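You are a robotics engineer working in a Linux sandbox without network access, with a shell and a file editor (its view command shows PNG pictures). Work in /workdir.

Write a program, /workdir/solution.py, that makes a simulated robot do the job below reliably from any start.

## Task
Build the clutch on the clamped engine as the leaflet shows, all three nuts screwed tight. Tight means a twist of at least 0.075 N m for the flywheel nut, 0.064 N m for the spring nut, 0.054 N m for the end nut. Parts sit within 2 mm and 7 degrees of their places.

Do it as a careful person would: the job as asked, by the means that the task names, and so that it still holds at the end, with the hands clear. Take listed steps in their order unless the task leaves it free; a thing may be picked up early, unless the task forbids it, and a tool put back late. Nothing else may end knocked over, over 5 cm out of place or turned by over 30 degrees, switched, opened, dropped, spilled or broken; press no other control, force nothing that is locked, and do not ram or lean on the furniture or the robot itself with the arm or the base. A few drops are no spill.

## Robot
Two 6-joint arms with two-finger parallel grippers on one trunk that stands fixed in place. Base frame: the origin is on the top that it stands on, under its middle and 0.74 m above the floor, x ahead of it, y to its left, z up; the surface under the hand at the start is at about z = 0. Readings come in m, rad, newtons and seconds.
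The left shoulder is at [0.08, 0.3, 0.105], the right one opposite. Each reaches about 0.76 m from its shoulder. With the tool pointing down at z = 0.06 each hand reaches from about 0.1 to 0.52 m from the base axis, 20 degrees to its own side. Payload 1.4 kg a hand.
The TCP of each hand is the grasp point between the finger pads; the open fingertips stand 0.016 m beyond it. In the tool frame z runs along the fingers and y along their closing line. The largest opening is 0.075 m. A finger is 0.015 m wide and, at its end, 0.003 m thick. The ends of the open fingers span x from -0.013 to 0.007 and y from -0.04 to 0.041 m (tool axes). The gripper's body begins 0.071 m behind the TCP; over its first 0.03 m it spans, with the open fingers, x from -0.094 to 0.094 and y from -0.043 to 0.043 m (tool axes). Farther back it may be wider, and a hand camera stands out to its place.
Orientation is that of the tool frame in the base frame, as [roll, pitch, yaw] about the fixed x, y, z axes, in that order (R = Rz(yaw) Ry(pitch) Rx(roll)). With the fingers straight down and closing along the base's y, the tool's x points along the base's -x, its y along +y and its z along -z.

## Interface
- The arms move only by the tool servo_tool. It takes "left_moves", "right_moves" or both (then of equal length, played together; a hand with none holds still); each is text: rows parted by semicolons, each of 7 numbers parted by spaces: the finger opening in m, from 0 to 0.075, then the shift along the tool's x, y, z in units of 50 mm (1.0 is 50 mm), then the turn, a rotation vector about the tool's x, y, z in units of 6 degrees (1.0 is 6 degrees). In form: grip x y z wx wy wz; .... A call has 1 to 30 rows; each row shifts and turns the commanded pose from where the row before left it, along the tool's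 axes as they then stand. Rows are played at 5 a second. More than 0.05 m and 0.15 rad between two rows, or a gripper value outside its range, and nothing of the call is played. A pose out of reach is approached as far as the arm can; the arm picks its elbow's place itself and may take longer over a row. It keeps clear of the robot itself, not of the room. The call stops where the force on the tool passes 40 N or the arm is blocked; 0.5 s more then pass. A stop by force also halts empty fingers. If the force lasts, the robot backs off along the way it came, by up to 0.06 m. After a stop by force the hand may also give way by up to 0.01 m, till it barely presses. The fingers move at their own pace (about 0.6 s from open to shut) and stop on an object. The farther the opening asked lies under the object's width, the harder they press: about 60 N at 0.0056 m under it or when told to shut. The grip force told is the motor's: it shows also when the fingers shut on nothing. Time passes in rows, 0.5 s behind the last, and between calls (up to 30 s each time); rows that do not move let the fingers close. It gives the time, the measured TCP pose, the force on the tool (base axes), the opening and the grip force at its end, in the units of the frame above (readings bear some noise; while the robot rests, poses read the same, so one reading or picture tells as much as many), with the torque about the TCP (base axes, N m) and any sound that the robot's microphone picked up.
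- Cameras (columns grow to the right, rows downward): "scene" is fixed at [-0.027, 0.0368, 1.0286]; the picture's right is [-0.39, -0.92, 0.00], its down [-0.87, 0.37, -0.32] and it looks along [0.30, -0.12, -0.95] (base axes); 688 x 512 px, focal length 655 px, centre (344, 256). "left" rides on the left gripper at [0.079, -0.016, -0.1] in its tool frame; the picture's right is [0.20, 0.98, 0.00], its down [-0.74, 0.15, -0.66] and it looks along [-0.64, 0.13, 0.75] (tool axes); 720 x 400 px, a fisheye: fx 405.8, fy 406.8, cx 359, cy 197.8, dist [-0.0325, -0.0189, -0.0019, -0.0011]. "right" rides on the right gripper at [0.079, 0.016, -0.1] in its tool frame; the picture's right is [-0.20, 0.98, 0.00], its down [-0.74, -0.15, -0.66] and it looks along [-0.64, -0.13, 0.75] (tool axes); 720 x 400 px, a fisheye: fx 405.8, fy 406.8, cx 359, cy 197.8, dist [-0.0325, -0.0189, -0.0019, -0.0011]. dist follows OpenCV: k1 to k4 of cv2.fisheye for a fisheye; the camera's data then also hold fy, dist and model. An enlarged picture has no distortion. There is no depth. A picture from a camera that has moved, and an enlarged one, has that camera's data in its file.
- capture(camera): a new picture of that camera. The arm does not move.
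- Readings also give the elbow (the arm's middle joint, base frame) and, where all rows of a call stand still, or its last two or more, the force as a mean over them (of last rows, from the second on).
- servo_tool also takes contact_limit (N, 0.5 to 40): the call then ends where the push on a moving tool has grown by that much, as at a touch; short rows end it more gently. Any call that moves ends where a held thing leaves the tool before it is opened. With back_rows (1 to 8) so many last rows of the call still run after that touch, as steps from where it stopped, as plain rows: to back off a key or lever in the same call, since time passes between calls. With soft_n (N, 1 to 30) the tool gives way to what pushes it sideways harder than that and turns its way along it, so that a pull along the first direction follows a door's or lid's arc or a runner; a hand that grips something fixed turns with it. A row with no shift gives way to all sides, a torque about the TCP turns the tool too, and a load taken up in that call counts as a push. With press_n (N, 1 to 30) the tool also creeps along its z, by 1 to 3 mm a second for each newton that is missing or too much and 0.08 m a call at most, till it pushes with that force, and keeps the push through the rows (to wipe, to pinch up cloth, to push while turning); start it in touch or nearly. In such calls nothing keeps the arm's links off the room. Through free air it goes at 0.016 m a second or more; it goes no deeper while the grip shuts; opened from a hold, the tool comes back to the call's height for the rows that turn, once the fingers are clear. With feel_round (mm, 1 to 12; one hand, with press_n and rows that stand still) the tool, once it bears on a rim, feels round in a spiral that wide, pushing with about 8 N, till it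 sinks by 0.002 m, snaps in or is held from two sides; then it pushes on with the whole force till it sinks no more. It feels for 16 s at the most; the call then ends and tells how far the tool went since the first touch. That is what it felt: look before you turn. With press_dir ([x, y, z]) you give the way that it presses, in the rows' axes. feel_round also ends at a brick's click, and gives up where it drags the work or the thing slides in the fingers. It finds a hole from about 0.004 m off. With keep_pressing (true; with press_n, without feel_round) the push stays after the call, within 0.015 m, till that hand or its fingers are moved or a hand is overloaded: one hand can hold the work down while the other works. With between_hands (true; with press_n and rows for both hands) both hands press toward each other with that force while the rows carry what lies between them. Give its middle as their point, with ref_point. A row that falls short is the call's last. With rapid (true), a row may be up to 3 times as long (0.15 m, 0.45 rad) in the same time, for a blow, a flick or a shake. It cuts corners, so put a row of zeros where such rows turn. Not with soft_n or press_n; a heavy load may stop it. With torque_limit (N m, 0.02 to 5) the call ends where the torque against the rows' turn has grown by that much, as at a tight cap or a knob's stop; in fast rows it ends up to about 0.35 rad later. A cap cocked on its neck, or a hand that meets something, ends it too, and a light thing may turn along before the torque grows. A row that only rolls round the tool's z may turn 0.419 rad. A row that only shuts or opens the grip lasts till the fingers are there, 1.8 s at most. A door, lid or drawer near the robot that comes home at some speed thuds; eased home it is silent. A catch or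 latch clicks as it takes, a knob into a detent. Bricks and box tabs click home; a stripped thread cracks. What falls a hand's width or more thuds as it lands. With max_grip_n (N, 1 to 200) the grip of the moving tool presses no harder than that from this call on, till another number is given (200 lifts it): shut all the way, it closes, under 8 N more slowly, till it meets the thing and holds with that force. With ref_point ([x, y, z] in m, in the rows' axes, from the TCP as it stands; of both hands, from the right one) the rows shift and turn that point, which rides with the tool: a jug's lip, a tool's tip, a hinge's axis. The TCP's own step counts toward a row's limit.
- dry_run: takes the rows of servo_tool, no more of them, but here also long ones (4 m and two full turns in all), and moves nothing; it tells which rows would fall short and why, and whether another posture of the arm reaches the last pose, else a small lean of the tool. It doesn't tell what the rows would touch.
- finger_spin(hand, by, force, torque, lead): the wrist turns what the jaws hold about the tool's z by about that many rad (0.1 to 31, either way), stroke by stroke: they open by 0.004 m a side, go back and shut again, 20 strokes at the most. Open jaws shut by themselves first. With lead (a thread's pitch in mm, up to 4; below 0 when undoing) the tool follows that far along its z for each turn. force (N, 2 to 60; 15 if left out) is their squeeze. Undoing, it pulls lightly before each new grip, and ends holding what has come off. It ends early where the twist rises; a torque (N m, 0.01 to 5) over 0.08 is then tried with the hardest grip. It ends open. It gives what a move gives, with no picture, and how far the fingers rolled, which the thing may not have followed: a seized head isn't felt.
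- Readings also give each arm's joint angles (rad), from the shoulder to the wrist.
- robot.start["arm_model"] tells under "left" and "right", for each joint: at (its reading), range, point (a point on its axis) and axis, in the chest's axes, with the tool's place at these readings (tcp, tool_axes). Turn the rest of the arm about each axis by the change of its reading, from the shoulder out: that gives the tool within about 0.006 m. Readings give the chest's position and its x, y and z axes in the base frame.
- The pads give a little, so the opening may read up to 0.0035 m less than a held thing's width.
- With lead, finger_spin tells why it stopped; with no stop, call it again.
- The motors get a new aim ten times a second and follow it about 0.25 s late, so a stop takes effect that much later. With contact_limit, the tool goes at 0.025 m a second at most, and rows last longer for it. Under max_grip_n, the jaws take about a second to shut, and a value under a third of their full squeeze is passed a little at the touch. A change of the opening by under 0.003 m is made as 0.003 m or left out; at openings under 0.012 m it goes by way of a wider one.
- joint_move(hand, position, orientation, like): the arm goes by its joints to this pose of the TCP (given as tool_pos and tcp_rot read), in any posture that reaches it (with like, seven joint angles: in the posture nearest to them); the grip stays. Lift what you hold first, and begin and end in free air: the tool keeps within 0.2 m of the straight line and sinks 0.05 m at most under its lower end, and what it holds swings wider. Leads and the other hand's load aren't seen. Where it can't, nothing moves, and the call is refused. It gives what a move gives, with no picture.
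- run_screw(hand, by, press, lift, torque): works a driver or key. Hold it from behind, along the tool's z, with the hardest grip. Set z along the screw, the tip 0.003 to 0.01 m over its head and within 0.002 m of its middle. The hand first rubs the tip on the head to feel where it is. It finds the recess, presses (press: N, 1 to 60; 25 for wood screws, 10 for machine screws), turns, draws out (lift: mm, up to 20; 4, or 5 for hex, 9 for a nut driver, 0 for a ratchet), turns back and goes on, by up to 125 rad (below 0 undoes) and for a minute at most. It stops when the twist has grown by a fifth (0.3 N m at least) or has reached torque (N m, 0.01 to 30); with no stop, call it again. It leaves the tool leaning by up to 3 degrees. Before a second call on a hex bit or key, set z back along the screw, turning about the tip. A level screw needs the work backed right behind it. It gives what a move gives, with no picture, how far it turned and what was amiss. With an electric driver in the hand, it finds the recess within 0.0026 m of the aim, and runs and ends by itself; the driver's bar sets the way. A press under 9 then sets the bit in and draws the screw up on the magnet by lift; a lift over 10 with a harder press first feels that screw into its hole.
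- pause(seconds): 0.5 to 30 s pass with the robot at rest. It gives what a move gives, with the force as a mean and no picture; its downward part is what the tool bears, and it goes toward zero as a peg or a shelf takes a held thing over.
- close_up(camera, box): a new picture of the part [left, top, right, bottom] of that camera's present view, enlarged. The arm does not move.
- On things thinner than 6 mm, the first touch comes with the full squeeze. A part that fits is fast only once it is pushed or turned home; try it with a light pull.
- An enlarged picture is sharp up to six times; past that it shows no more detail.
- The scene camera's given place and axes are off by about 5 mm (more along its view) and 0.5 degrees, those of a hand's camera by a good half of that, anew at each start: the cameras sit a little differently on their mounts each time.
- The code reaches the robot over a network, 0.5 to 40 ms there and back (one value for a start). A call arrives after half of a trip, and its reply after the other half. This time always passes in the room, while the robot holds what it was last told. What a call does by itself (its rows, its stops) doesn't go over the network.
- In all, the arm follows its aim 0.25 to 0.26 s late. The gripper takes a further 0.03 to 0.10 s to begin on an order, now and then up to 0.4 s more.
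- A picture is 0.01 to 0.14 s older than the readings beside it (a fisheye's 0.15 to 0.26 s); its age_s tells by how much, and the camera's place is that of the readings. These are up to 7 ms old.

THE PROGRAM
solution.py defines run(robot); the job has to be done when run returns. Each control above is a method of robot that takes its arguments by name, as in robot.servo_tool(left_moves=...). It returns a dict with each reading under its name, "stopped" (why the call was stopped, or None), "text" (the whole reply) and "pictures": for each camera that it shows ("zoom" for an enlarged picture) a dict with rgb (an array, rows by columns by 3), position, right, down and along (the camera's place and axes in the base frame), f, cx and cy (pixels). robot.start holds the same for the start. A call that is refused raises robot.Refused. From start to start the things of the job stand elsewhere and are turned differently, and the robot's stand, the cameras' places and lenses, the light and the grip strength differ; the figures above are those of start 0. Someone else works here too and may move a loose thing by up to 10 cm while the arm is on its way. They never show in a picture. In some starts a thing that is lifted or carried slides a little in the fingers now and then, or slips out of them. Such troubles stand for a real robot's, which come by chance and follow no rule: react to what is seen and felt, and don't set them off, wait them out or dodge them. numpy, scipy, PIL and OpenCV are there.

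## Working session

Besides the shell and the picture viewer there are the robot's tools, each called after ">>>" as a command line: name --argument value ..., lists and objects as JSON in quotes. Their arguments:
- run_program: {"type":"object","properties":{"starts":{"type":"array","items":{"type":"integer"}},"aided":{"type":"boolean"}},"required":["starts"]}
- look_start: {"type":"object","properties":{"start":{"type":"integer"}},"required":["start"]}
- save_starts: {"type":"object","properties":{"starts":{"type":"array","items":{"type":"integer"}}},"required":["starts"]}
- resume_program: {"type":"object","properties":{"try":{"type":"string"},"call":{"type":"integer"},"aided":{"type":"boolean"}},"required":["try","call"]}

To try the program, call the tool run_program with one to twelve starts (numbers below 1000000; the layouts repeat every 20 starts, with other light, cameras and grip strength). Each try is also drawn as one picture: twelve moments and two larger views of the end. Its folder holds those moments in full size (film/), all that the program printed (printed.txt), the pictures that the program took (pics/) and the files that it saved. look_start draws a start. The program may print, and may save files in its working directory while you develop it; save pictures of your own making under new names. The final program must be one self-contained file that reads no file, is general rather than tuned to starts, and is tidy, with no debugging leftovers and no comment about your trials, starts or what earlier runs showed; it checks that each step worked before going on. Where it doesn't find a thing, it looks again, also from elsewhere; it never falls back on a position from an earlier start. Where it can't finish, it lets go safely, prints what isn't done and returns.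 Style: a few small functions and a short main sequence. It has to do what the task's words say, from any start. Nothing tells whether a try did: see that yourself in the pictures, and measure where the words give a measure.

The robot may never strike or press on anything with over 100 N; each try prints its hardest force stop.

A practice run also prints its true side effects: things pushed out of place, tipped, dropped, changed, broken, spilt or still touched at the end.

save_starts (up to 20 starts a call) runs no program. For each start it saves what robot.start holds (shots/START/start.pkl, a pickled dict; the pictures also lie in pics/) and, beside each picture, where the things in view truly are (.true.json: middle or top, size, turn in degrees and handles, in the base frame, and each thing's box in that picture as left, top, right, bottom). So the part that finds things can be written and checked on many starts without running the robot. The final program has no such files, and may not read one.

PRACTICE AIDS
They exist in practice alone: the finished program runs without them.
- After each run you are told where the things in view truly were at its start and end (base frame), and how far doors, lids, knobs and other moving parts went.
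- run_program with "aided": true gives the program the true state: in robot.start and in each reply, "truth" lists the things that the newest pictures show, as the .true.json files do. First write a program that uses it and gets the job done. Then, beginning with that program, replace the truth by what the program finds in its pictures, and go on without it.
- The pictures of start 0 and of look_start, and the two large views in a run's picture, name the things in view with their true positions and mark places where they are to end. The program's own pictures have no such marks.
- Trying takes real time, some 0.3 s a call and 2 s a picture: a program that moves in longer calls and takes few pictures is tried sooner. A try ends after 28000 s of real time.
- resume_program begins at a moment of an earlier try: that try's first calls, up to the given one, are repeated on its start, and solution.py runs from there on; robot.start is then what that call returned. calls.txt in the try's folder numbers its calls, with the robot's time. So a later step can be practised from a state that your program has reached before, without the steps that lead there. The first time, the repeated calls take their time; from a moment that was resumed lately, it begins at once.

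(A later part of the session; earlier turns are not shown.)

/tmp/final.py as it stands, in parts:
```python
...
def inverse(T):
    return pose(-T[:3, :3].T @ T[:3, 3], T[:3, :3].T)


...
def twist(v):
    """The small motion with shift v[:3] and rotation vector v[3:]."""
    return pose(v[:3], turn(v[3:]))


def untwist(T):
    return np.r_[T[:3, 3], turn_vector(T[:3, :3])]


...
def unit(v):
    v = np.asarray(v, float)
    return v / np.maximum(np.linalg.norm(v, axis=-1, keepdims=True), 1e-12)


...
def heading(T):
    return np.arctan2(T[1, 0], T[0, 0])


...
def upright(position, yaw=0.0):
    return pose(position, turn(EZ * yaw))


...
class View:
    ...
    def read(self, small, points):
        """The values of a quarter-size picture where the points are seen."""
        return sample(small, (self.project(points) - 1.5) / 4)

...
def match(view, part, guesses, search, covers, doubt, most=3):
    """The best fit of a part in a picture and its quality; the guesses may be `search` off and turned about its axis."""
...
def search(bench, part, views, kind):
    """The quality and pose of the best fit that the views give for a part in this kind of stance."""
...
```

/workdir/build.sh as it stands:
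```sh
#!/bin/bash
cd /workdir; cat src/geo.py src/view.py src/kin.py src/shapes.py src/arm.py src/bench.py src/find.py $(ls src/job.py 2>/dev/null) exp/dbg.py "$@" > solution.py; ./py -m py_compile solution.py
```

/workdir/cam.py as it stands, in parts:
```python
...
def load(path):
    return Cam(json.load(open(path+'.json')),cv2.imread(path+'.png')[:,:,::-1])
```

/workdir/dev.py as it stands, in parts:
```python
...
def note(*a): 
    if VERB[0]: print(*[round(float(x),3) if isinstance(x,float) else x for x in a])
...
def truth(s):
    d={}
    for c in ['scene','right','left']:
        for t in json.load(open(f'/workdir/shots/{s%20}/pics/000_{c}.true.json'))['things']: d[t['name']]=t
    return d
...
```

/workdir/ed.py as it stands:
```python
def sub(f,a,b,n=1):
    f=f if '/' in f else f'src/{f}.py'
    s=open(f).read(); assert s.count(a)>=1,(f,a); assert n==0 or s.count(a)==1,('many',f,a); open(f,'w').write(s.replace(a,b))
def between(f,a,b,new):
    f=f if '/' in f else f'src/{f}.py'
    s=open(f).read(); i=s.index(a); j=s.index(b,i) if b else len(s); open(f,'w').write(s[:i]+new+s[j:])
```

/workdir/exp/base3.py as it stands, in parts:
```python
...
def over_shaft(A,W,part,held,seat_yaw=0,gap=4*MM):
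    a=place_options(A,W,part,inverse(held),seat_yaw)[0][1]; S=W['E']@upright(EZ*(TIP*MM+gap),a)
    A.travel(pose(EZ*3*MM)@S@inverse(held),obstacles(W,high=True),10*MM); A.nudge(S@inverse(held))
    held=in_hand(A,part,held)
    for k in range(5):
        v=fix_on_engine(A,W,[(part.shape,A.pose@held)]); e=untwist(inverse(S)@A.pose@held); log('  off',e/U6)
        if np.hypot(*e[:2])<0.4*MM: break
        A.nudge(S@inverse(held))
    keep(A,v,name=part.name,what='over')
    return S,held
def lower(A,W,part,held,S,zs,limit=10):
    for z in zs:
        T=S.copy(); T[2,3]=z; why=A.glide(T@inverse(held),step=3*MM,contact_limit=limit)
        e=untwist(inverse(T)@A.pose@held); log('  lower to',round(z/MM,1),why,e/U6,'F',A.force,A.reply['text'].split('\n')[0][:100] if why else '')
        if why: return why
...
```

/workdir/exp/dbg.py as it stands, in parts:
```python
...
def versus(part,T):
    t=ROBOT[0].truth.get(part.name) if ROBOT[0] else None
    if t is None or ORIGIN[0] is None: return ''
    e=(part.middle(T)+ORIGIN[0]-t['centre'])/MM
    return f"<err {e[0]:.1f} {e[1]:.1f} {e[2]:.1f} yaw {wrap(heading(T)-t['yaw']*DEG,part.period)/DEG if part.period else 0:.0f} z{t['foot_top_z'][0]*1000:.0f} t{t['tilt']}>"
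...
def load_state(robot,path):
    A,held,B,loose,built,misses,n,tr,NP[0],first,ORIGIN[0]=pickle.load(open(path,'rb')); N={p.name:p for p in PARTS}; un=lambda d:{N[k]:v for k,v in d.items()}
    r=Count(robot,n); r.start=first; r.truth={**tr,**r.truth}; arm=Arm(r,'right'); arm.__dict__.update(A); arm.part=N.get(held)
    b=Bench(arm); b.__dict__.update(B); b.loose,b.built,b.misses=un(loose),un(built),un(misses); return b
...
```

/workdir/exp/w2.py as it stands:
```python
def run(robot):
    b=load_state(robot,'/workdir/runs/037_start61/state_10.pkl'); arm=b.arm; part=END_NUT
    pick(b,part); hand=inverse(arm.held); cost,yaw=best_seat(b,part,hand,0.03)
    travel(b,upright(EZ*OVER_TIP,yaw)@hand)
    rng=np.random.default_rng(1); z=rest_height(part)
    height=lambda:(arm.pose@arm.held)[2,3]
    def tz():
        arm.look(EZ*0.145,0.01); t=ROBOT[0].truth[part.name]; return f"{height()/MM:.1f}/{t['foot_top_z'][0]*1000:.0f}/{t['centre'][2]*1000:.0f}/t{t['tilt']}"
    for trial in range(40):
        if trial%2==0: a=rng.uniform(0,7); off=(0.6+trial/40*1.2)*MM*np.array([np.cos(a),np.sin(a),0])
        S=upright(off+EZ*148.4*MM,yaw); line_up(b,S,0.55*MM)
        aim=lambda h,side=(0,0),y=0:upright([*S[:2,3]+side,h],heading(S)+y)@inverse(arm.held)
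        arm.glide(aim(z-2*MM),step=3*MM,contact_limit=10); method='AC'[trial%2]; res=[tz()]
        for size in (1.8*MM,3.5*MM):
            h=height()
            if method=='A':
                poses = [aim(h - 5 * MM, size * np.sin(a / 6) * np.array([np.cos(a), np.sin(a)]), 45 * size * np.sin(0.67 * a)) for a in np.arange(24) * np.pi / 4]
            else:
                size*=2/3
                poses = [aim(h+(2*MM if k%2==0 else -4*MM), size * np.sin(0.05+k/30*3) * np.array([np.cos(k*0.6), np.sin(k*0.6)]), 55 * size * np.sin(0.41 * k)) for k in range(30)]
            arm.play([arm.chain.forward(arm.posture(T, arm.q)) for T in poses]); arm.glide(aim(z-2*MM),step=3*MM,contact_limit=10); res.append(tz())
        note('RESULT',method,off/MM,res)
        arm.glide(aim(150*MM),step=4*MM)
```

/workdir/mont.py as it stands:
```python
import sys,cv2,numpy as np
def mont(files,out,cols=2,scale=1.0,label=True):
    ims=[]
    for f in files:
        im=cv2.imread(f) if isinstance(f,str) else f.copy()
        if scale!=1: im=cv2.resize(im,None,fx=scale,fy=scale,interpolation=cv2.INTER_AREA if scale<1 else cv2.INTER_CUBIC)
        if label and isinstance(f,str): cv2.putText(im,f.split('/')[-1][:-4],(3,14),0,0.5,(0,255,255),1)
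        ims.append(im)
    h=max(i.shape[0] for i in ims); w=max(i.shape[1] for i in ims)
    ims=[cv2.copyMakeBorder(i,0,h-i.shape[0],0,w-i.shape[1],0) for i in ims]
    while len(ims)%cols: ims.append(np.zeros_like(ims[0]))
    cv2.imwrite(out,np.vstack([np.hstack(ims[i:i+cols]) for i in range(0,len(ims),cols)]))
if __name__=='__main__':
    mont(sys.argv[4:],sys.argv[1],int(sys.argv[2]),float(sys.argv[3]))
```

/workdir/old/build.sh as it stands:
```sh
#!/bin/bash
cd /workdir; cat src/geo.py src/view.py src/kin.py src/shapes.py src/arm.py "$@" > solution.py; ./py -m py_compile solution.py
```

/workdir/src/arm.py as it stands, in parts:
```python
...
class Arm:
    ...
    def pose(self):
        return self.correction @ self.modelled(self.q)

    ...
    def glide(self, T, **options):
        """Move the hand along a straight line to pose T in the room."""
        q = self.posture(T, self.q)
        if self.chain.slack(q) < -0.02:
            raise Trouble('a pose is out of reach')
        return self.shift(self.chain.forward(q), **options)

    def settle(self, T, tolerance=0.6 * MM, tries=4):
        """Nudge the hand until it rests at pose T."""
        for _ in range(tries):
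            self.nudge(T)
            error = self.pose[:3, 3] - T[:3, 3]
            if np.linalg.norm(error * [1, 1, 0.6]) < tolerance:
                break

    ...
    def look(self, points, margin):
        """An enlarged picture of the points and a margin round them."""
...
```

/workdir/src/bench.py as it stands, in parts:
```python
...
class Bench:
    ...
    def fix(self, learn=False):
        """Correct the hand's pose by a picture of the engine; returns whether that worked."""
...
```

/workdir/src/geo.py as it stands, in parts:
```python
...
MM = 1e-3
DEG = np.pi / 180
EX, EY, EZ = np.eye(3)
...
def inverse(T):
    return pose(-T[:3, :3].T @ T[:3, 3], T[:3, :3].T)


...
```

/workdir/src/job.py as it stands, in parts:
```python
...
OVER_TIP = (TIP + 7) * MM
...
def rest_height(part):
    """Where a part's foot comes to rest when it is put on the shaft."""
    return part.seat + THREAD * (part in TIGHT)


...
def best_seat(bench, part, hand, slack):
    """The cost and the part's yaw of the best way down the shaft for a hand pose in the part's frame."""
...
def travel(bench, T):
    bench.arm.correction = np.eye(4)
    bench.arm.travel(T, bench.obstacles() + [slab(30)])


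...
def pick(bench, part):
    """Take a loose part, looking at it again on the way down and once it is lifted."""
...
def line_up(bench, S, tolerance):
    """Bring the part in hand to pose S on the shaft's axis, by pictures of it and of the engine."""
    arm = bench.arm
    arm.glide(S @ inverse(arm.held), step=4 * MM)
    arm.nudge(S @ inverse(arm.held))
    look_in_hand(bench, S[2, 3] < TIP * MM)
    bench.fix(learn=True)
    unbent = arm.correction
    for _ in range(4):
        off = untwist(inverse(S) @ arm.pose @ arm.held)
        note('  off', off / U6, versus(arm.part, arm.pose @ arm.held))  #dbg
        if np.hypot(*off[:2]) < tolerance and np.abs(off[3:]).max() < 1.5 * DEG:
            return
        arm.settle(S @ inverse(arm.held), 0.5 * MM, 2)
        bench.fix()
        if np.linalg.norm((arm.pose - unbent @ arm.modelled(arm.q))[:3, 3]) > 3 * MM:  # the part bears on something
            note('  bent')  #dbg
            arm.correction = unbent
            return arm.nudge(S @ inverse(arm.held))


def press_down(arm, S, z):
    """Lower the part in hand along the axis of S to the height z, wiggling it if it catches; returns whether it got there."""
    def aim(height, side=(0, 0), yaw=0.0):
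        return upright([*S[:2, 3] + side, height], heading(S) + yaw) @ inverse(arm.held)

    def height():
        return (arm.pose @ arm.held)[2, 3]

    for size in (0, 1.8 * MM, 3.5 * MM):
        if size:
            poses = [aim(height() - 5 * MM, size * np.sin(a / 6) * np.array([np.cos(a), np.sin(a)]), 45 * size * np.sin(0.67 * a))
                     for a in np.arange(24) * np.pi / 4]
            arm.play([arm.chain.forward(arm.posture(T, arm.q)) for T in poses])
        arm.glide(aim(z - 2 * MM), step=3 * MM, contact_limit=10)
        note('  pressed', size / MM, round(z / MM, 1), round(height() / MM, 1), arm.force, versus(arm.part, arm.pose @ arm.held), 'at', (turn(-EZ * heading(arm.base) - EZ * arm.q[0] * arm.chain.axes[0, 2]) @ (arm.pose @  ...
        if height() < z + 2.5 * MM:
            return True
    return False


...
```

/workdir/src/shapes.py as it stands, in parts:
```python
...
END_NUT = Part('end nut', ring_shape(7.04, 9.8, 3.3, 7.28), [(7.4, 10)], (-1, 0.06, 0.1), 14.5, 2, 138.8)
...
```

>>> resume_program --try "037_start61" --call 697 --aided true

```text
start 61: the program crashed; ended at 1584 s after 196 calls; force stops 0; side effects: cl end is still touched; picture: runs/041_start61/film.png
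truly, at the start (base frame, m): brass collet middle [0.224, 0.1, 0.021], turned -72.0 degrees; blue flywheel middle [0.421, -0.187, 0.008], turned 177.0 degrees; pressure plate middle [0.217, 0.048, 0.019], turned 3.0 degrees; yellow clutch shoe middle [0.224, -0.244, 0.02], turned 4.0 degrees; clutch spring middle [0.245, -0.079, 0.005], turned -83.0 degrees; two-speed clutch bell middle [0.192, -0.09, 0.021], turned -62.0 degrees; large pinion middle [0.31, -0.295, 0.021], turned 104.0 degrees; small pinion middle [0.316, 0.036, 0.021], turned 153.0 degrees; flywheel nut middle [0.292, -0.389, 0.007], turned -163.0 degrees; spring nut middle [0.267, -0.269, 0.021], turned -121.0 degrees; end nut middle [0.273, 0.094, 0.022], turned -97.0 degrees; thin spring collar middle [0.379, 0.288, 0.013], turned -90.0 degrees; thick spring collar middle [0.427, 0.288, 0.016], turned -90.0 degrees; short coil spring middle [0.379, 0.238, 0.032], turned 120.0 degrees; long coil spring middle [0.427, 0.238, 0.034], turned -20.0 degrees; spring cup middle [0.379, 0.338, 0.015], turned -90.0 degrees
truly, at the end (base frame, m): blue flywheel middle [0.335, -0.13, 0.094], turned -104.0 degrees; two-speed clutch bell middle [0.335, -0.13, 0.117], turned -88.0 degrees; large pinion middle [0.335, -0.13, 0.127], turned 152.0 degrees; small pinion middle [0.335, -0.13, 0.134], turned 152.0 degrees; end nut middle [0.343, -0.137, 0.148], turned -167.0 degrees; thin spring collar middle [0.379, 0.288, 0.013], turned -90.0 degrees; thick spring collar middle [0.427, 0.288, 0.016], turned -90.0 degrees; short coil spring middle [0.379, 0.238, 0.032], turned 120.0 degrees; long coil spring middle [0.427, 0.238, 0.034], turned -20.0 degrees; spring cup middle [0.379, 0.338, 0.015], turned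 -90.0 degrees; spring cup middle [0.427, 0.338, 0.015], turned -90.0 degrees; spring board middle [0.355, 0.288, 0.011], turned -90.0 degrees; thin spring collar middle [0.331, 0.288, 0.013], turned -90.0 degrees; short coil spring middle [0.331, 0.238, 0.032], turned 50.0 degrees; spring cup middle [0.331, 0.338, 0.015], turned -90.0 degrees; thick spring collar middle [0.283, 0.288, 0.016], turned -90.0 degrees
Traceback (most recent call last):
  File "solution.py", line 1990, in run
    S=upright(off+EZ*148.4*MM,yaw); line_up(b,S,0.55*MM)
                                    ~~~~~~~^^^^^^^^^^^^^
  File "solution.py", line 1620, in line_up
    look_in_hand(bench, S[2, 3] < TIP * MM)
    ~~~~~~~~~~~~^^^^^^^^^^^^^^^^^^^^^^^^^^^
  File "solution.py", line 1539, in look_in_hand
    raise Trouble(f'the {part.name} is not seen in the fingers')
<run_path>.Trouble: the end nut is not seen in the fingers
```

```bash
cd /workdir; grep "RESULT\|bent" runs/041_start61/log.txt
```

```text
[733 1377] RESULT A [-0.54 -0.26  0.  ] ['143.5/144/149/t0', '143.2/144/149/t0', '142.8/144/149/t0']
[757 1409] RESULT C [-0.54 -0.26  0.  ] ['143.6/144/149/t0', '143.5/144/149/t0', '143.4/144/149/t0']
[779 1435] RESULT A [0.62 0.24 0.  ] ['143.0/144/149/t0', '142.8/144/149/t0', '142.9/144/149/t0']
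[796 1452]   bent
[805 1470] RESULT C [0.62 0.24 0.  ] ['143.1/144/149/t0', '142.6/144/149/t0', '142.8/144/149/t0']
[819 1483]   bent
[828 1498] RESULT A [0.38 0.61 0.  ] ['143.8/145/150/t1', '142.7/144/149/t0', '142.3/144/149/t0']
[839 1509]   bent
[848 1526] RESULT C [0.38 0.61 0.  ] ['143.2/144/149/t0', '142.9/144/149/t0', '143.1/144/149/t0']
[855 1532]   bent
[864 1547] RESULT A [0.73 0.27 0.  ] ['143.6/144/149/t0', '143.3/144/149/t0', '143.4/144/149/t0']
[889 1580] RESULT C [0.73 0.27 0.  ] ['145.9/145/150/t0', '144.2/143/148/t0', '144.0/143/148/t0']
```

```bash
cd /workdir; W=150 ./lg 041_start61 '^.733' | head -120
```

```text
[733 1377] RESULT A [-0.54 -0.26  0.  ] ['143.5/144/149/t0', '143.2/144/149/t0', '142.8/144/149/t0']
[737 1381]   held 0.95 [ 0.62  1.07  0.12  0.32 -0.07 -0.01] y 0.11 0.014 <err 1.4 0.4 -0.4 yaw 0 z148 t0>
[738 1381]   engine 0.87 [ 0.22  0.08 -0.03 -0.02 -0.    0.01]
[738 1381]   off [ 0.33  0.84 -0.77 -0.02 -0.06 -0.32] <err 1.1 0.3 -0.4 yaw 0 z148 t0>
[741 1384]   engine 0.86 [ 0.27  1.35  0.05 -0.02 -0.15 -0.14]
[741 1384]   off [-1.8  -0.9  -0.17  0.06  0.27  0.21] <err 0.5 -0.2 -0.8 yaw 0 z149 t0>
[744 1388]   engine 0.86 [-0.14  0.29  0.03 -0.02  0.14 -0.08]
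[744 1388]   off [ 0.16  0.69 -0.81 -0.08  0.06  0.36] <err 0.9 0.3 -0.4 yaw 0 z148 t0>
[747 1391]   engine 0.87 [ 0.04 -0.27 -0.02  0.06 -0.07  0.08]
[747 1391]   off [-0.03 -0.6  -0.36 -0.11  0.09 -0.34] <err 1.2 0.2 -1.0 yaw 0 z148 t0>
[749 1392]   engine 0.88 [-0.07 -0.2   0.08 -0.02  0.04  0.04]
[757 1409] RESULT C [-0.54 -0.26  0.  ] ['143.6/144/149/t0', '143.5/144/149/t0', '143.4/144/149/t0']
[761 1412]   held 0.96 [ 0.53  0.82 -0.73 -0.11 -0.1  -0.01] y 0.08 0.014 <err 0.7 1.2 -1.3 yaw 0 z150 t0>
[762 1412]   engine 0.86 [ 0.12 -0.52 -0.21 -0.   -0.02  0.03]
[762 1412]   off [ 0.52 -0.42  0.5  -0.13 -0.05 -0.15] <err 0.9 0.6 -1.1 yaw 0 z150 t0>
[764 1414]   engine 0.86 [ 0.01 -0.33 -0.23  0.05 -0.01  0.14]
[764 1414]   off [ 0.44 -0.65 -0.25 -0.26 -0.05  0.03] <err 0.7 0.5 -0.8 yaw 0 z149 t1>
[767 1418]   engine 0.87 [-0.11  0.54  0.46 -0.05  0.02 -0.15]
[767 1418]   off [-0.79  0.28 -0.4  -0.15  0.1   0.16] <err 1.1 -0.1 -1.0 yaw 0 z149 t0>
[769 1419]   engine 0.86 [-0.12  0.55 -0.21  0.02  0.02 -0.06]
[769 1419]   off [-0.72  0.26 -0.37 -0.17  0.09  0.22] <err 1.1 0.8 -1.0 yaw 0 z149 t0>
[771 1421]   engine 0.88 [ 0.39 -0.12  0.1  -0.03 -0.   -0.02]
[779 1435] RESULT A [0.62 0.24 0.  ] ['143.0/144/149/t0', '142.8/144/149/t0', '142.9/144/149/t0']
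[783 1438]   held 0.94 [-0.06 -0.16  0.04  0.24 -0.46 -0.01] y 0.08 0.014 <err 0.4 0.7 -0.4 yaw 0 z148 t0>
[784 1438]   engine 0.89 [-0.33 -0.29  0.19  0.08 -0.02  0.22]
[784 1438]   off [ 0.51 -0.42 -0.91  0.58 -0.09 -0.41] <err 0.8 0.6 -0.5 yaw 0 z148 t0>
[787 1442]   engine 0.85 [ 0.04 -0.64 -0.24  0.06 -0.01 -0.02]
[787 1442]   off [ 0.45 -1.56  0.37 -0.33 -0.12 -0.  ] <err 1.3 0.7 -0.2 yaw 0 z149 t1>
[790 1445]   engine 0.87 [ 0.    0.22 -0.06 -0.17 -0.01 -0.12]
[790 1445]   off [-0.66  1.59 -0.38  0.18  0.2   0.03] <err 0.8 -0.1 -1.0 yaw 0 z149 t0>
[793 1449]   engine 0.87 [-0.    0.35 -0.64  0.06  0.08  0.04]
[793 1449]   off [-0.79 -1.03 -0.09 -0.35 -0.03 -0.08] <err 0.4 0.7 0.3 yaw 0 z148 t1>
[796 1452]   engine 0.86 [ 0.35  2.2  -2.4   0.31  0.06  0.07]
[796 1452]   bent
[805 1470] RESULT C [0.62 0.24 0.  ] ['143.1/144/149/t0', '142.6/144/149/t0', '142.8/144/149/t0']
[809 1473]   held 0.92 [ 0.05  0.19  0.15  1.32 -0.7  -0.  ] y 0.13 0.014 <err 0.5 1.2 -0.2 yaw 0 z144 t0>
[810 1473]   engine 0.86 [ 0.29 -1.04  0.6  -0.07  0.07  0.01]
[810 1473]   off [ 0.59 -0.08 -5.26  0.49 -0.03 -0.14] <err 0.8 0.2 -0.9 yaw 0 z144 t0>
[813 1476]   engine 0.87 [ 0.11  0.13  0.36  0.11 -0.13 -0.03]
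[813 1476]   off [ 0.53 -0.25 -5.16 -0.64  0.1  -0.05] <err 0.8 0.2 -0.8 yaw 0 z144 t0>
[816 1480]   engine 0.86 [-0.24  1.44 -1.99  0.06  0.03 -0.12]
[816 1480]   off [-1.9  -0.75  5.27  0.29 -0.02  0.  ] <err 0.3 0.8 -0.3 yaw 0 z153 t1>
[819 1483]   engine 0.86 [ 0.25  1.25 -2.17  0.14  0.1   0.12]
[819 1483]   bent
[828 1498] RESULT A [0.38 0.61 0.  ] ['143.8/145/150/t1', '142.7/144/149/t0', '142.3/144/149/t0']
[832 1502]   held 0.89 [-0.03 -0.12 -0.33 -0.01 -0.11  0.04] y 0.1 0.014 <err 1.0 -0.6 -1.2 yaw 0 z150 t0>
[833 1502]   engine 0.88 [ 0.1   0.47 -0.71  0.06 -0.16 -0.01]
[833 1502]   off [-0.66 -0.19  1.06  0.38 -0.31 -0.02] <err 0.7 -0.3 -0.5 yaw 0 z150 t0>
[836 1505]   engine 0.87 [-0.2   1.48 -0.8   0.04  0.06 -0.17]
[836 1505]   off [-1.09  0.96  0.85 -0.14  0.18  0.24] <err 0.9 -0.0 0.3 yaw 0 z149 t1>
[839 1509]   engine 0.83 [ 0.24  1.31 -2.53  0.18  0.1   0.08]
[839 1509]   bent
[848 1526] RESULT C [0.38 0.61 0.  ] ['143.2/144/149/t0', '142.9/144/149/t0', '143.1/144/149/t0']
[852 1530]   held 0.85 [-0.26  0.25 -0.2   1.05  1.21 -0.59] y 0.3 0.014 <err 1.0 0.7 -0.7 yaw 0 z151 t0>
[853 1530]   engine 0.87 [-0.4   0.43 -0.66  0.11  0.12  0.04]
[853 1530]   off [-0.98  0.53  2.56  0.47 -0.29 -0.55] <err 1.1 1.2 -0.0 yaw 0 z151 t0>
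[855 1532]   engine 0.83 [ 0.79  1.92 -2.68 -0.03 -0.01 -0.07]
[855 1532]   bent
[864 1547] RESULT A [0.73 0.27 0.  ] ['143.6/144/149/t0', '143.3/144/149/t0', '143.4/144/149/t0']
[868 1551]   held 0.88 [-0.44 -0.52  0.31  0.27 -0.95  1.72] y 0.44 0.014 <err 1.1 0.1 -0.2 yaw 0 z148 t0>
[869 1551]   engine 0.82 [ 0.51  2.   -2.43  0.1  -0.04 -0.05]
[869 1551]   off [-0.14 -0.15  1.53  0.72  0.08  1.82] <err -0.5 1.2 2.0 yaw 0 z148 t0>
[872 1554]   engine 0.42 [  0.7    6.89 -11.34   1.16   0.25  -0.24]
[872 1554]   off [ 6.78 -0.47 -1.3  -0.03  0.06 -0.28] <err -0.6 0.7 2.2 yaw 0 z145 t1>
[875 1558]   engine 0.38 [  0.75   6.53 -11.3    1.18   0.24  -0.29]
[875 1558]   off [ 7.02 -0.32 -1.39 -0.02  0.08 -0.05] <err -0.3 0.7 2.1 yaw 0 z145 t1>
[878 1561]   engine 0.38 [  0.83   6.45 -11.62   1.05   0.24  -0.29]
[878 1561]   off [ 7.08 -0.11 -1.54  0.02 -0.07  0.05] <err -0.1 0.9 1.9 yaw 0 z145 t1>
[881 1564]   engine 0.37 [  0.71   6.18 -11.61   1.06   0.24  -0.23]
[889 1580] RESULT C [0.73 0.27 0.  ] ['145.9/145/150/t0', '144.2/143/148/t0', '144.0/143/148/t0']
[893 1584]   held 0.41 [-0.96  0.4   0.6   4.23  1.33 -0.46] y 0.94 0.014 <err -2.2 2.9 2.1 yaw 0 z142 t1>
```

```bash
cd /workdir; ./py - <<'EOF'
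from dev import *
for name,inv in (('transpose',inverse),('true',np.linalg.inv)):
    M=twist(np.r_[.1,.2,.3,1,2,.5]); C=np.eye(4); out=[]
    for k in range(26):
        P=C@M; U=np.eye(4)
        for _ in range(2): U=U@P@twist(np.r_[1e-4,0,0,1e-3,0,0])@inv(P)
        C=inv(U)@P@inv(M); out.append(np.abs(C[:3,:3]@C[:3,:3].T-np.eye(3)).max())
    print(name,['%.0e'%x for x in out[::3]])
EOF
cat > /tmp/e.py <<'EOF'
import sys; sys.path.insert(0,'/workdir')
from ed import *
sub('geo','''    return pose(-T[:3, :3].T @ T[:3, 3], T[:3, :3].T)''','''    return np.linalg.inv(T)''')
between('job','    bench.fix(learn=True)\n    unbent','def press_down','''    for k in range(5):
        bench.fix(learn=k == 0)
        off = untwist(inverse(S) @ arm.pose @ arm.held)
        note('  off', off / U6, versus(arm.part, arm.pose @ arm.held))  #dbg
        if np.hypot(*off[:2]) < tolerance and np.abs(off[3:]).max() < 1.5 * DEG:
            return
        arm.settle(S @ inverse(arm.held), 0.5 * MM, 2)


''')
EOF
./py /tmp/e.py; sed -i 's/(0.6+trial\/40\*1.2)/(0.7+trial\/40*1.5)/' exp/w2.py; ./build.sh exp/w2.py
```

```text
transpose ['1e-15', '2e-13', '3e-11', '4e-09', '5e-07', '6e-05', '7e-03', '2e+00', '2e+56']
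true ['3e-16', '8e-16', '1e-15', '3e-15', '4e-15', '5e-15', '6e-15', '7e-15', '7e-15']
```

>>> resume_program --try "037_start61" --call 697 --aided true

```text
start 61: the program crashed; ended at 1842 s after 389 calls; force stops 0; side effects: none; picture: runs/042_start61/film.png
truly, at the start (base frame, m): brass collet middle [0.224, 0.1, 0.021], turned -72.0 degrees; blue flywheel middle [0.421, -0.187, 0.008], turned 177.0 degrees; pressure plate middle [0.217, 0.048, 0.019], turned 3.0 degrees; yellow clutch shoe middle [0.224, -0.244, 0.02], turned 4.0 degrees; clutch spring middle [0.245, -0.079, 0.005], turned -83.0 degrees; two-speed clutch bell middle [0.192, -0.09, 0.021], turned -62.0 degrees; large pinion middle [0.31, -0.295, 0.021], turned 104.0 degrees; small pinion middle [0.316, 0.036, 0.021], turned 153.0 degrees; flywheel nut middle [0.292, -0.389, 0.007], turned -163.0 degrees; spring nut middle [0.267, -0.269, 0.021], turned -121.0 degrees; end nut middle [0.273, 0.094, 0.022], turned -97.0 degrees; thin spring collar middle [0.379, 0.288, 0.013], turned -90.0 degrees; thick spring collar middle [0.427, 0.288, 0.016], turned -90.0 degrees; short coil spring middle [0.379, 0.238, 0.032], turned 120.0 degrees; long coil spring middle [0.427, 0.238, 0.034], turned -20.0 degrees; spring cup middle [0.379, 0.338, 0.015], turned -90.0 degrees
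truly, at the end (base frame, m): blue flywheel middle [0.335, -0.13, 0.094], turned -104.0 degrees; two-speed clutch bell middle [0.335, -0.13, 0.117], turned -88.0 degrees; large pinion middle [0.335, -0.13, 0.127], turned 152.0 degrees; small pinion middle [0.335, -0.13, 0.134], turned 152.0 degrees; end nut middle [0.335, -0.13, 0.149], turned 131.0 degrees; thin spring collar middle [0.379, 0.288, 0.013], turned -90.0 degrees; thick spring collar middle [0.427, 0.288, 0.016], turned -90.0 degrees; short coil spring middle [0.379, 0.238, 0.032], turned 120.0 degrees; long coil spring middle [0.427, 0.238, 0.034], turned -20.0 degrees; spring cup middle [0.379, 0.338, 0.015], turned -90.0 degrees; spring cup middle [0.427, 0.338, 0.015], turned -90.0 degrees; spring board middle [0.355, 0.288, 0.011], turned -90.0 degrees; thin spring collar middle [0.331, 0.288, 0.013], turned -90.0 degrees; short coil spring middle [0.331, 0.238, 0.032], turned 50.0 degrees; spring cup middle [0.331, 0.338, 0.015], turned -90.0 degrees; thick spring collar middle [0.283, 0.288, 0.016], turned -90.0 degrees
Traceback (most recent call last):
  File "solution.py", line 1994, in run
    arm.play([arm.chain.forward(arm.posture(T, arm.q)) for T in poses]); arm.glide(aim(z-2*MM),step=3*MM,contact_limit=10); res.append(tz())
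    ~~~~~~~~^^^^^^^^^^^^^^^^^^^^^^^^^^^^^^^^^^^^^^^^^^^^^^^^^^^^^^^^^^^
  File "solution.py", line 801, in play
    raise Trouble(f'the {lost.name} is no longer in the fingers')
<run_path>.Trouble: the end nut is no longer in the fingers
```

```bash
cd /workdir; grep "RESULT\|bent" runs/042_start61/log.txt
```

```text
[726 1370] RESULT A [-0.63 -0.3   0.  ] ['143.3/144/149/t0', '142.9/144/149/t0', '142.9/144/149/t0']
[752 1403] RESULT C [-0.63 -0.3   0.  ] ['143.3/144/149/t0', '143.0/144/149/t0', '143.0/144/149/t0']
[765 1421] RESULT A [0.72 0.28 0.  ] ['143.4/144/149/t0', '143.1/144/149/t0', '143.1/144/149/t0']
[780 1442] RESULT C [0.72 0.28 0.  ] ['143.2/144/149/t0', '143.2/144/149/t0', '143.2/144/149/t0']
[796 1463] RESULT A [0.45 0.72 0.  ] ['142.8/144/149/t0', '142.5/144/149/t0', '142.6/144/149/t0']
[811 1484] RESULT C [0.45 0.72 0.  ] ['143.1/144/149/t0', '142.8/144/149/t0', '142.9/144/149/t1']
[831 1508] RESULT A [0.87 0.32 0.  ] ['143.1/144/149/t0', '142.6/144/149/t0', '142.4/144/149/t0']
[844 1528] RESULT C [0.87 0.32 0.  ] ['143.8/145/150/t0', '143.4/144/149/t0', '142.8/144/149/t0']
[860 1549] RESULT A [-0.57  0.82  0.  ] ['143.0/144/149/t0', '142.6/144/149/t0', '142.8/144/149/t0']
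[885 1581] RESULT C [-0.57  0.82  0.  ] ['142.9/144/149/t0', '142.9/144/149/t0', '142.8/144/149/t0']
[913 1617] RESULT A [-1.06  0.19  0.  ] ['146.3/145/150/t1', '144.9/144/149/t0', '144.9/144/149/t0']
[940 1652] RESULT C [-1.06  0.19  0.  ] ['144.0/144/149/t0', '143.8/144/149/t0', '143.8/144/149/t0']
[959 1676] RESULT A [ 1.02 -0.54  0.  ] ['143.3/144/149/t0', '143.0/144/149/t0', '142.9/144/149/t0']
[974 1698] RESULT C [ 1.02 -0.54  0.  ] ['143.0/144/149/t0', '143.0/144/149/t0', '142.9/144/149/t0']
[1002 1734] RESULT A [-1.18  0.34  0.  ] ['147.7/144/149/t0', '147.1/144/149/t0', '146.6/144/149/t0']
[1029 1770] RESULT C [-1.18  0.34  0.  ] ['142.9/144/149/t0', '142.8/144/149/t0', '142.8/144/149/t0']
[1048 1794] RESULT A [-0.99 -0.84  0.  ] ['144.0/145/150/t1', '143.9/145/150/t2', '143.6/144/150/t3']
[1065 1817] RESULT C [-0.99 -0.84  0.  ] ['143.7/145/150/t1', '142.9/144/149/t0', '142.9/144/149/t0']
[1078 1834] RESULT A [1.35 0.26 0.  ] ['143.2/144/149/t0', '142.7/144/149/t0', '142.7/144/149/t0']
```

```bash
cd /workdir; W=150 ./lg 042_start61 '^.974' | head -22;  W=150 ./lg 042_start61 '^.1029' | head -60
```

```text
[974 1698] RESULT C [ 1.02 -0.54  0.  ] ['143.0/144/149/t0', '143.0/144/149/t0', '142.9/144/149/t0']
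[978 1701]   held 0.89 [-0.01 -0.07  0.17  0.9  -0.95 -0.  ] y 0.1 0.014 <err 0.6 0.2 -0.4 yaw 0 z144 t0>
[979 1701]   engine 0.9 [ 0.05 -0.21  0.65 -0.09 -0.07  0.22]
[979 1701]   off [ 1.8   0.72 -5.42  0.58  0.11 -0.58] <err 0.7 0.1 -1.0 yaw 0 z144 t0>
[982 1705]   engine 0.89 [-0.72 -0.44  1.08 -0.01 -0.11 -0.11]
[982 1705]   off [ 1.79  0.54 -5.2  -0.59 -0.03  0.32] <err 0.7 0.0 -0.8 yaw 0 z144 t0>
[985 1708]   engine 0.89 [-0.34 -0.18  0.5  -0.01  0.    0.05]
[985 1708]   off [ 1.72  0.52 -4.24 -0.67  0.05 -0.19] <err 0.6 0.0 0.2 yaw 0 z144 t0>
[988 1712]   engine 0.88 [ 0.61  0.81 -2.31  0.19  0.17 -0.1 ]
[988 1712]   off [-6.99 -6.36 26.43  3.09 -0.97  0.07] <err 0.5 -0.2 3.8 yaw 0 z171 t3>
[992 1717]   engine 0.87 [ 0.36  1.07  0.1  -0.23 -0.03 -0.13]
[992 1717]   off [-2.78 -0.88  0.28 -0.19  0.43  0.37] <err 0.0 -0.1 3.7 yaw 0 z145 t1>
[995 1722]   STOP stopped in row 3 (right hand): the force on the tool changed by as much as was asked; the commanded pose now lies on the row's line,
[1002 1734] RESULT A [-1.18  0.34  0.  ] ['147.7/144/149/t0', '147.1/144/149/t0', '146.6/144/149/t0']
[1006 1737]   held 0.89 [ 0.14  0.51 -4.41  0.95  0.09  0.  ] y 0.19 0.014 <err 0.1 1.1 -1.1 yaw 0 z144 t0>
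[1007 1737]   engine 0.88 [-0.06 -1.11 -0.14  0.05 -0.04  0.28]
[1007 1737]   off [ 1.77  0.79 -5.36  0.36 -0.04 -0.89] <err 0.7 0.2 -1.0 yaw 0 z144 t0>
[1010 1741]   engine 0.86 [ 0.04  0.62  0.33  0.03  0.04 -0.22]
[1010 1741]   off [-0.86 -1.72  3.85 -0.2  -0.16  0.66] <err 0.2 0.2 -0.7 yaw 0 z153 t0>
[1013 1744]   engine 0.86 [-0.03  0.31  0.03 -0.05 -0.03 -0.11]
[1013 1744]   off [-0.74 -0.14  0.42 -0.09 -0.03  0.27] <err 1.1 0.6 -1.2 yaw 0 z150 t0>
[1016 1748]   engine 0.88 [-0.19  0.38 -0.06  0.04 -0.02  0.01]
[1029 1770] RESULT C [-1.18  0.34  0.  ] ['142.9/144/149/t0', '142.8/144/149/t0', '142.8/144/149/t0']
[1033 1773]   held 0.86 [-0.02 -0.18 -0.01 -0.3  -0.07 -0.  ] y 0.13 0.014 <err 0.1 0.4 -1.1 yaw 0 z150 t1>
[1034 1773]   engine 0.87 [-0.22 -0.81 -0.05  0.01  0.1   0.02]
[1034 1773]   off [ 0.72  0.02  0.61 -0.17  0.32 -0.23] <err 0.7 -0.2 -1.0 yaw 0 z150 t1>
[1037 1777]   engine 0.88 [ 0.02 -0.15  0.09 -0.03 -0.15  0.06]
[1037 1777]   off [-0.36 -0.47  1.45  0.1  -0.11  0.03] <err 0.5 -0.1 -0.2 yaw 0 z150 t0>
[1040 1780]   engine 0.88 [-0.06  0.09 -0.11  0.01  0.11 -0.11]
[1040 1780]   off [-0.2  -0.33 -0.1  -0.16 -0.    0.08] <err 0.7 -0.0 -0.7 yaw 0 z149 t0>
[1048 1794] RESULT A [-0.99 -0.84  0.  ] ['144.0/145/150/t1', '143.9/145/150/t2', '143.6/144/150/t3']
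[1052 1797]   held 0.73 [ 0.45  0.33 -0.17  1.73 -1.96 -0.03] y -0.02 0.014 <err 0.9 0.8 -0.9 yaw 0 z149 t2>
[1053 1797]   engine 0.86 [ 0.32 -0.65 -0.03 -0.02 -0.1   0.08]
[1053 1797]   off [ 0.6  -0.78 -0.26  1.83 -1.01 -0.17] <err 1.0 0.1 -0.9 yaw 0 z149 t2>
[1057 1801]   engine 0.86 [ 0.1  -0.39  0.45  0.    0.03  0.11]
[1057 1801]   off [ 0.07 -0.5  -1.16 -0.12  0.08 -0.  ] <err 0.8 -0.3 -0.8 yaw 0 z148 t0>
[1065 1817] RESULT C [-0.99 -0.84  0.  ] ['143.7/145/150/t1', '142.9/144/149/t0', '142.9/144/149/t0']
[1069 1820]   held 0.78 [ 0.93  1.64 -0.2  -0.46 -0.49 -0.01] y 0.04 0.014 <err 0.9 0.1 -1.6 yaw 0 z150 t0>
[1070 1820]   engine 0.87 [-0.23  0.46 -0.5   0.09  0.05 -0.07]
[1070 1820]   off [ 0.29  0.44  0.55 -0.44 -0.07 -0.24] <err 0.8 0.6 -1.1 yaw 0 z150 t0>
[1078 1834] RESULT A [1.35 0.26 0.  ] ['143.2/144/149/t0', '142.7/144/149/t0', '142.7/144/149/t0']
[1082 1838]   held 0.83 [-0.38 -0.79 -0.13  1.16 -0.83 -0.  ] y -0.01 0.014 <err 1.3 -0.4 -0.8 yaw 0 z149 t1>
[1083 1838]   engine 0.86 [-0.06  0.06  0.66 -0.06 -0.03  0.04]
[1083 1838]   off [ 0.26 -0.38 -0.81  1.   -0.29  0.25] <err 1.3 -0.3 -1.4 yaw 0 z149 t1>
```

```bash
cd /workdir; cat > exp/w2.py <<'EOF'
def run(robot):
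    b=load_state(robot,'/workdir/runs/037_start61/state_10.pkl'); arm=b.arm; part=END_NUT
    pick(b,part); hand=inverse(arm.held); cost,yaw=best_seat(b,part,hand,0.03)
    travel(b,upright(EZ*OVER_TIP,yaw)@hand)
    rng=np.random.default_rng(2); z=rest_height(part)
    height=lambda:(arm.pose@arm.held)[2,3]
    def tz():
        arm.look(EZ*0.145,0.01); t=ROBOT[0].truth[part.name]; return f"{height()/MM:.1f}/{t['foot_top_z'][0]*1000:.0f}/t{t['tilt']}/F{arm.force[2]:.0f}"
    for trial in range(20):
        a=rng.uniform(0,7); off=(0.3+trial/20*2.0)*MM*np.array([np.cos(a),np.sin(a),0])
        S=upright(off+EZ*148.4*MM,yaw); line_up(b,S,0.55*MM)
        aim=lambda h,side=(0,0),y=0:upright([*S[:2,3]+side,h],heading(S)+y)@inverse(arm.held)
        arm.glide(aim(z-2*MM),step=3*MM,contact_limit=10); res=[tz()]; h=height()
        arm.glide(aim(h-4*MM,y=-30*DEG)); res.append(tz())
        arm.glide(aim(h+7*MM,y=-30*DEG),step=3*MM); res.append(tz())
        note('RESULT',off/MM,res)
        arm.glide(aim(h+5*MM,y=20*DEG)); arm.glide(aim(151*MM,y=0),step=4*MM)
EOF
./build.sh exp/w2.py
```

```text
(no output)
```

>>> resume_program --try "037_start61" --call 697 --aided true

```text
start 61: the program ran to its end; ended at 1713 s after 398 calls; force stops 0; side effects: cl end is still touched; picture: runs/043_start61/film.png
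truly, at the start (base frame, m): brass collet middle [0.224, 0.1, 0.021], turned -72.0 degrees; blue flywheel middle [0.421, -0.187, 0.008], turned 177.0 degrees; pressure plate middle [0.217, 0.048, 0.019], turned 3.0 degrees; yellow clutch shoe middle [0.224, -0.244, 0.02], turned 4.0 degrees; clutch spring middle [0.245, -0.079, 0.005], turned -83.0 degrees; two-speed clutch bell middle [0.192, -0.09, 0.021], turned -62.0 degrees; large pinion middle [0.31, -0.295, 0.021], turned 104.0 degrees; small pinion middle [0.316, 0.036, 0.021], turned 153.0 degrees; flywheel nut middle [0.292, -0.389, 0.007], turned -163.0 degrees; spring nut middle [0.267, -0.269, 0.021], turned -121.0 degrees; end nut middle [0.273, 0.094, 0.022], turned -97.0 degrees; thin spring collar middle [0.379, 0.288, 0.013], turned -90.0 degrees; thick spring collar middle [0.427, 0.288, 0.016], turned -90.0 degrees; short coil spring middle [0.379, 0.238, 0.032], turned 120.0 degrees; long coil spring middle [0.427, 0.238, 0.034], turned -20.0 degrees; spring cup middle [0.379, 0.338, 0.015], turned -90.0 degrees
truly, at the end (base frame, m): blue flywheel middle [0.335, -0.13, 0.094], turned -104.0 degrees; two-speed clutch bell middle [0.335, -0.13, 0.117], turned -88.0 degrees; large pinion middle [0.335, -0.13, 0.127], turned 152.0 degrees; small pinion middle [0.335, -0.13, 0.134], turned 152.0 degrees; end nut middle [0.333, -0.13, 0.155], turned -133.0 degrees; thin spring collar middle [0.379, 0.288, 0.013], turned -90.0 degrees; thick spring collar middle [0.427, 0.288, 0.016], turned -90.0 degrees; short coil spring middle [0.379, 0.238, 0.032], turned 120.0 degrees; long coil spring middle [0.427, 0.238, 0.034], turned -20.0 degrees; spring cup middle [0.379, 0.338, 0.015], turned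 -90.0 degrees; spring cup middle [0.427, 0.338, 0.015], turned -90.0 degrees; spring board middle [0.355, 0.288, 0.011], turned -90.0 degrees; thin spring collar middle [0.331, 0.288, 0.013], turned -90.0 degrees; short coil spring middle [0.331, 0.238, 0.032], turned 50.0 degrees; spring cup middle [0.331, 0.338, 0.015], turned -90.0 degrees; thick spring collar middle [0.283, 0.288, 0.016], turned -90.0 degrees
```

```bash
cd /workdir; grep "RESULT" runs/043_start61/log.txt
```

```text
[722 1357] RESULT [-0.08  0.29  0.  ] ['143.2/144/t0/F5', '142.7/144/t0/F4', '143.5/144/t0/F-5']
[739 1373] RESULT [-0.2   0.35  0.  ] ['143.7/144/t0/F4', '143.3/144/t0/F2', '144.0/144/t0/F-4']
[753 1385] RESULT [ 0.42 -0.28  0.  ] ['143.9/145/t0/F-0', '143.1/144/t0/F0', '143.9/144/t0/F-8']
[765 1396] RESULT [0.48 0.36 0.  ] ['142.9/144/t0/F1', '142.8/144/t0/F4', '143.3/144/t0/F-7']
[786 1416] RESULT [-0.34 -0.61  0.  ] ['143.8/145/t0/F3', '143.7/145/t1/F4', '151.2/152/t0/F-5']
[810 1440] RESULT [ 0.3  -0.74  0.  ] ['142.9/144/t0/F-1', '142.6/144/t0/F4', '143.3/144/t0/F-7']
[832 1461] RESULT [0.23 0.87 0.  ] ['142.7/144/t0/F2', '142.4/144/t0/F6', '142.9/144/t0/F-6']
[846 1474] RESULT [0.93 0.38 0.  ] ['142.8/144/t0/F2', '142.3/144/t0/F2', '142.8/144/t0/F-6']
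[869 1496] RESULT [-0.38  1.03  0.  ] ['143.9/145/t0/F-1', '143.5/145/t1/F-0', '150.6/152/t0/F-2']
[890 1517] RESULT [-0.13 -1.19  0.  ] ['142.9/144/t0/F-0', '142.4/144/t0/F5', '143.4/144/t0/F-4']
[916 1544] RESULT [-0.91 -0.93  0.  ] ['143.6/145/t0/F1', '143.3/145/t0/F4', '150.4/152/t0/F-2']
[931 1558] RESULT [0.7  1.21 0.  ] ['142.9/144/t0/F0', '142.3/144/t0/F-1', '143.1/144/t0/F-7']
[957 1585] RESULT [-1.49  0.17  0.  ] ['143.7/145/t0/F-2', '143.7/145/t0/F6', '150.1/151/t0/F-2']
[974 1601] RESULT [-0.04 -1.6   0.  ] ['143.8/145/t0/F6', '143.7/145/t0/F3', '150.7/152/t0/F-2']
[994 1620] RESULT [-1.67  0.31  0.  ] ['143.4/145/t0/F3', '143.3/145/t0/F1', '151.6/153/t0/F-3']
[1015 1641] RESULT [-0.5  -1.73  0.  ] ['143.8/145/t0/F4', '143.7/145/t1/F7', '149.8/151/t0/F-2']
[1029 1653] RESULT [1.68 0.89 0.  ] ['142.9/144/t0/F5', '142.6/144/t0/F3', '143.5/144/t0/F-8']
[1041 1664] RESULT [ 0.14 -2.    0.  ] ['143.6/145/t0/F2', '143.6/145/t0/F4', '151.1/152/t1/F-2']
[1067 1691] RESULT [-1.93  0.82  0.  ] ['144.5/146/t1/F1', '141.5/143/t2/F-0', '147.8/149/t0/F-1']
[1093 1711] RESULT [0.57 2.13 0.  ] ['143.5/145/t1/F2', '143.4/145/t2/F1', '147.6/149/t0/F-3']
```

```bash
cd /workdir; cat > /tmp/s5.py <<'EOF'
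import sys; sys.path.insert(0,'/workdir')
from dev import *
import re,collections
out=collections.defaultdict(list); held=collections.defaultdict(list)
for d in sorted(glob.glob('/workdir/runs/03[0467]_*')):
    P={}
    for f in glob.glob(d+'/pic[0-9]*.pkl'):
        m=pickle.load(open(f,'rb'))
        if m['what']=='seat': P[m['call']]=np.array(m['position'])
    L=open(d+'/log.txt').read().split('\n'); part=None
    for l in L:
        m=re.match(r'\[(\d+) \d+\]   on shaft (.*?) 0 (\S+) \S+ \[(.*?)\]',l)
        if m and float(m.group(3))>0.6 and int(m.group(1)) in P:
            v=np.array(m.group(4).split(),float); eye=P[int(m.group(1))]; h=-unit(eye[:2])
            out[m.group(2)].append((v[:2]@h, v[:2]@[-h[1],h[0]], np.hypot(*eye[:2])*1000))
for k,v in out.items():
    v=np.array(v); print(f'{k:24s}',len(v),'away',np.median(v[:,0]).round(2),v[:,0].std().round(2),'side',np.median(v[:,1]).round(2),v[:,1].std().round(2),'scale',(1-np.median(v[:,0]/v[:,2])).round(4))
EOF
./py /tmp/s5.py
```

```text
brass collet             14 away 0.44 0.22 side 0.18 0.25 scale 0.9955
blue flywheel            53 away -0.18 0.46 side 0.2 0.4 scale 1.0019
flywheel nut             28 away 0.38 0.26 side 0.0 0.25 scale 0.9957
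pressure plate           14 away 0.03 0.34 side 0.03 0.26 scale 0.9997
yellow clutch shoe       13 away 0.46 0.4 side 0.11 0.35 scale 0.9959
clutch spring            12 away 1.64 0.5 side 0.04 0.26 scale 0.9821
spring nut               26 away 0.6 0.15 side -0.07 0.26 scale 0.9937
two-speed clutch bell    13 away 0.53 0.32 side -0.22 0.27 scale 0.9948
large pinion             13 away 0.05 0.42 side -0.03 0.33 scale 0.9995
small pinion             13 away 0.58 0.54 side 0.03 0.29 scale 0.9942
end nut                  26 away 0.75 0.4 side -0.16 0.25 scale 0.9923
```

```bash
cd /workdir; cat > /tmp/s6.py <<'EOF'
import sys; sys.path.insert(0,'/workdir')
from dev import *
import re,collections
out=collections.defaultdict(list)
for d in sorted(glob.glob('/workdir/runs/03[0467]_*')):
    if d.endswith(('036_start17','034_start17')): continue
    P={}
    for f in glob.glob(d+'/pic[0-9]*.pkl'):
        m=pickle.load(open(f,'rb'))
        if m['what']=='held': P[m['call']]=np.array(m['position']),m['name']
    cur=None; mine=collections.defaultdict(list)
    for l in open(d+'/log.txt'):
        m=re.match(r'\[(\d+) \d+\]   held',l)
        if m: cur=P.get(int(m.group(1)))
        m=re.search(r'  off .*<err (\S+) (\S+) (\S+)',l)
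        if m and cur:
            e=np.array(m.groups(),float); h=-unit(cur[0][:2]); mine[cur[1]].append((e[:2]@h,e[:2]@[-h[1],h[0]],e[2],np.hypot(*cur[0][:2])*1000,e[0],e[1]))
    for k,v in mine.items(): out[k].append(np.median(v,0))
for k,v in out.items():
    v=np.array(v); print(f'{k:24s}',len(v),'away,side,z',np.median(v[:,:3],0),'sd',v[:,:3].std(0),'scale',(1-np.median(v[:,0]/v[:,3])).round(4),'xy',np.median(v[:,4:],0))
EOF
./py /tmp/s6.py
```

```text
brass collet             25 away,side,z [ 0.49  0.05 -0.2 ] sd [0.29 0.2  0.27] scale 0.9956 xy [0.4 0.2]
blue flywheel            25 away,side,z [ 0.31 -0.03 -0.55] sd [0.31 0.22 0.32] scale 0.9967 xy [0.25 0.15]
flywheel nut             25 away,side,z [0.02 0.12 0.9 ] sd [0.96 0.27 0.94] scale 0.9999 xy [-0.1   0.15]
pressure plate           25 away,side,z [ 0.35 -0.04  0.  ] sd [0.24 0.19 0.18] scale 0.9968 xy [0.3 0.1]
yellow clutch shoe       25 away,side,z [ 0.29  0.08 -0.1 ] sd [0.23 0.16 0.21] scale 0.997 xy [0.2 0.2]
clutch spring            25 away,side,z [ 1.84  0.01 -1.5 ] sd [0.57 0.2  0.72] scale 0.9812 xy [1.7 0.8]
spring nut               25 away,side,z [ 0.95  0.13 -0.45] sd [0.3  0.25 0.37] scale 0.9904 xy [0.8 0.5]
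two-speed clutch bell    25 away,side,z [ 0.5 -0.1 -0.6] sd [0.39 0.25 0.34] scale 0.9953 xy [0.55 0.15]
large pinion             25 away,side,z [ 0.06 -0.14 -0.1 ] sd [0.28 0.2  0.29] scale 0.9995 xy [ 0.1 -0.1]
small pinion             25 away,side,z [ 0.03 -0.16 -0.2 ] sd [0.33 0.21 0.32] scale 0.9997 xy [ 0.  -0.1]
end nut                  25 away,side,z [ 1.02 -0.12 -0.4 ] sd [0.32 0.25 0.41] scale 0.9904 xy [0.85 0.3 ]
```

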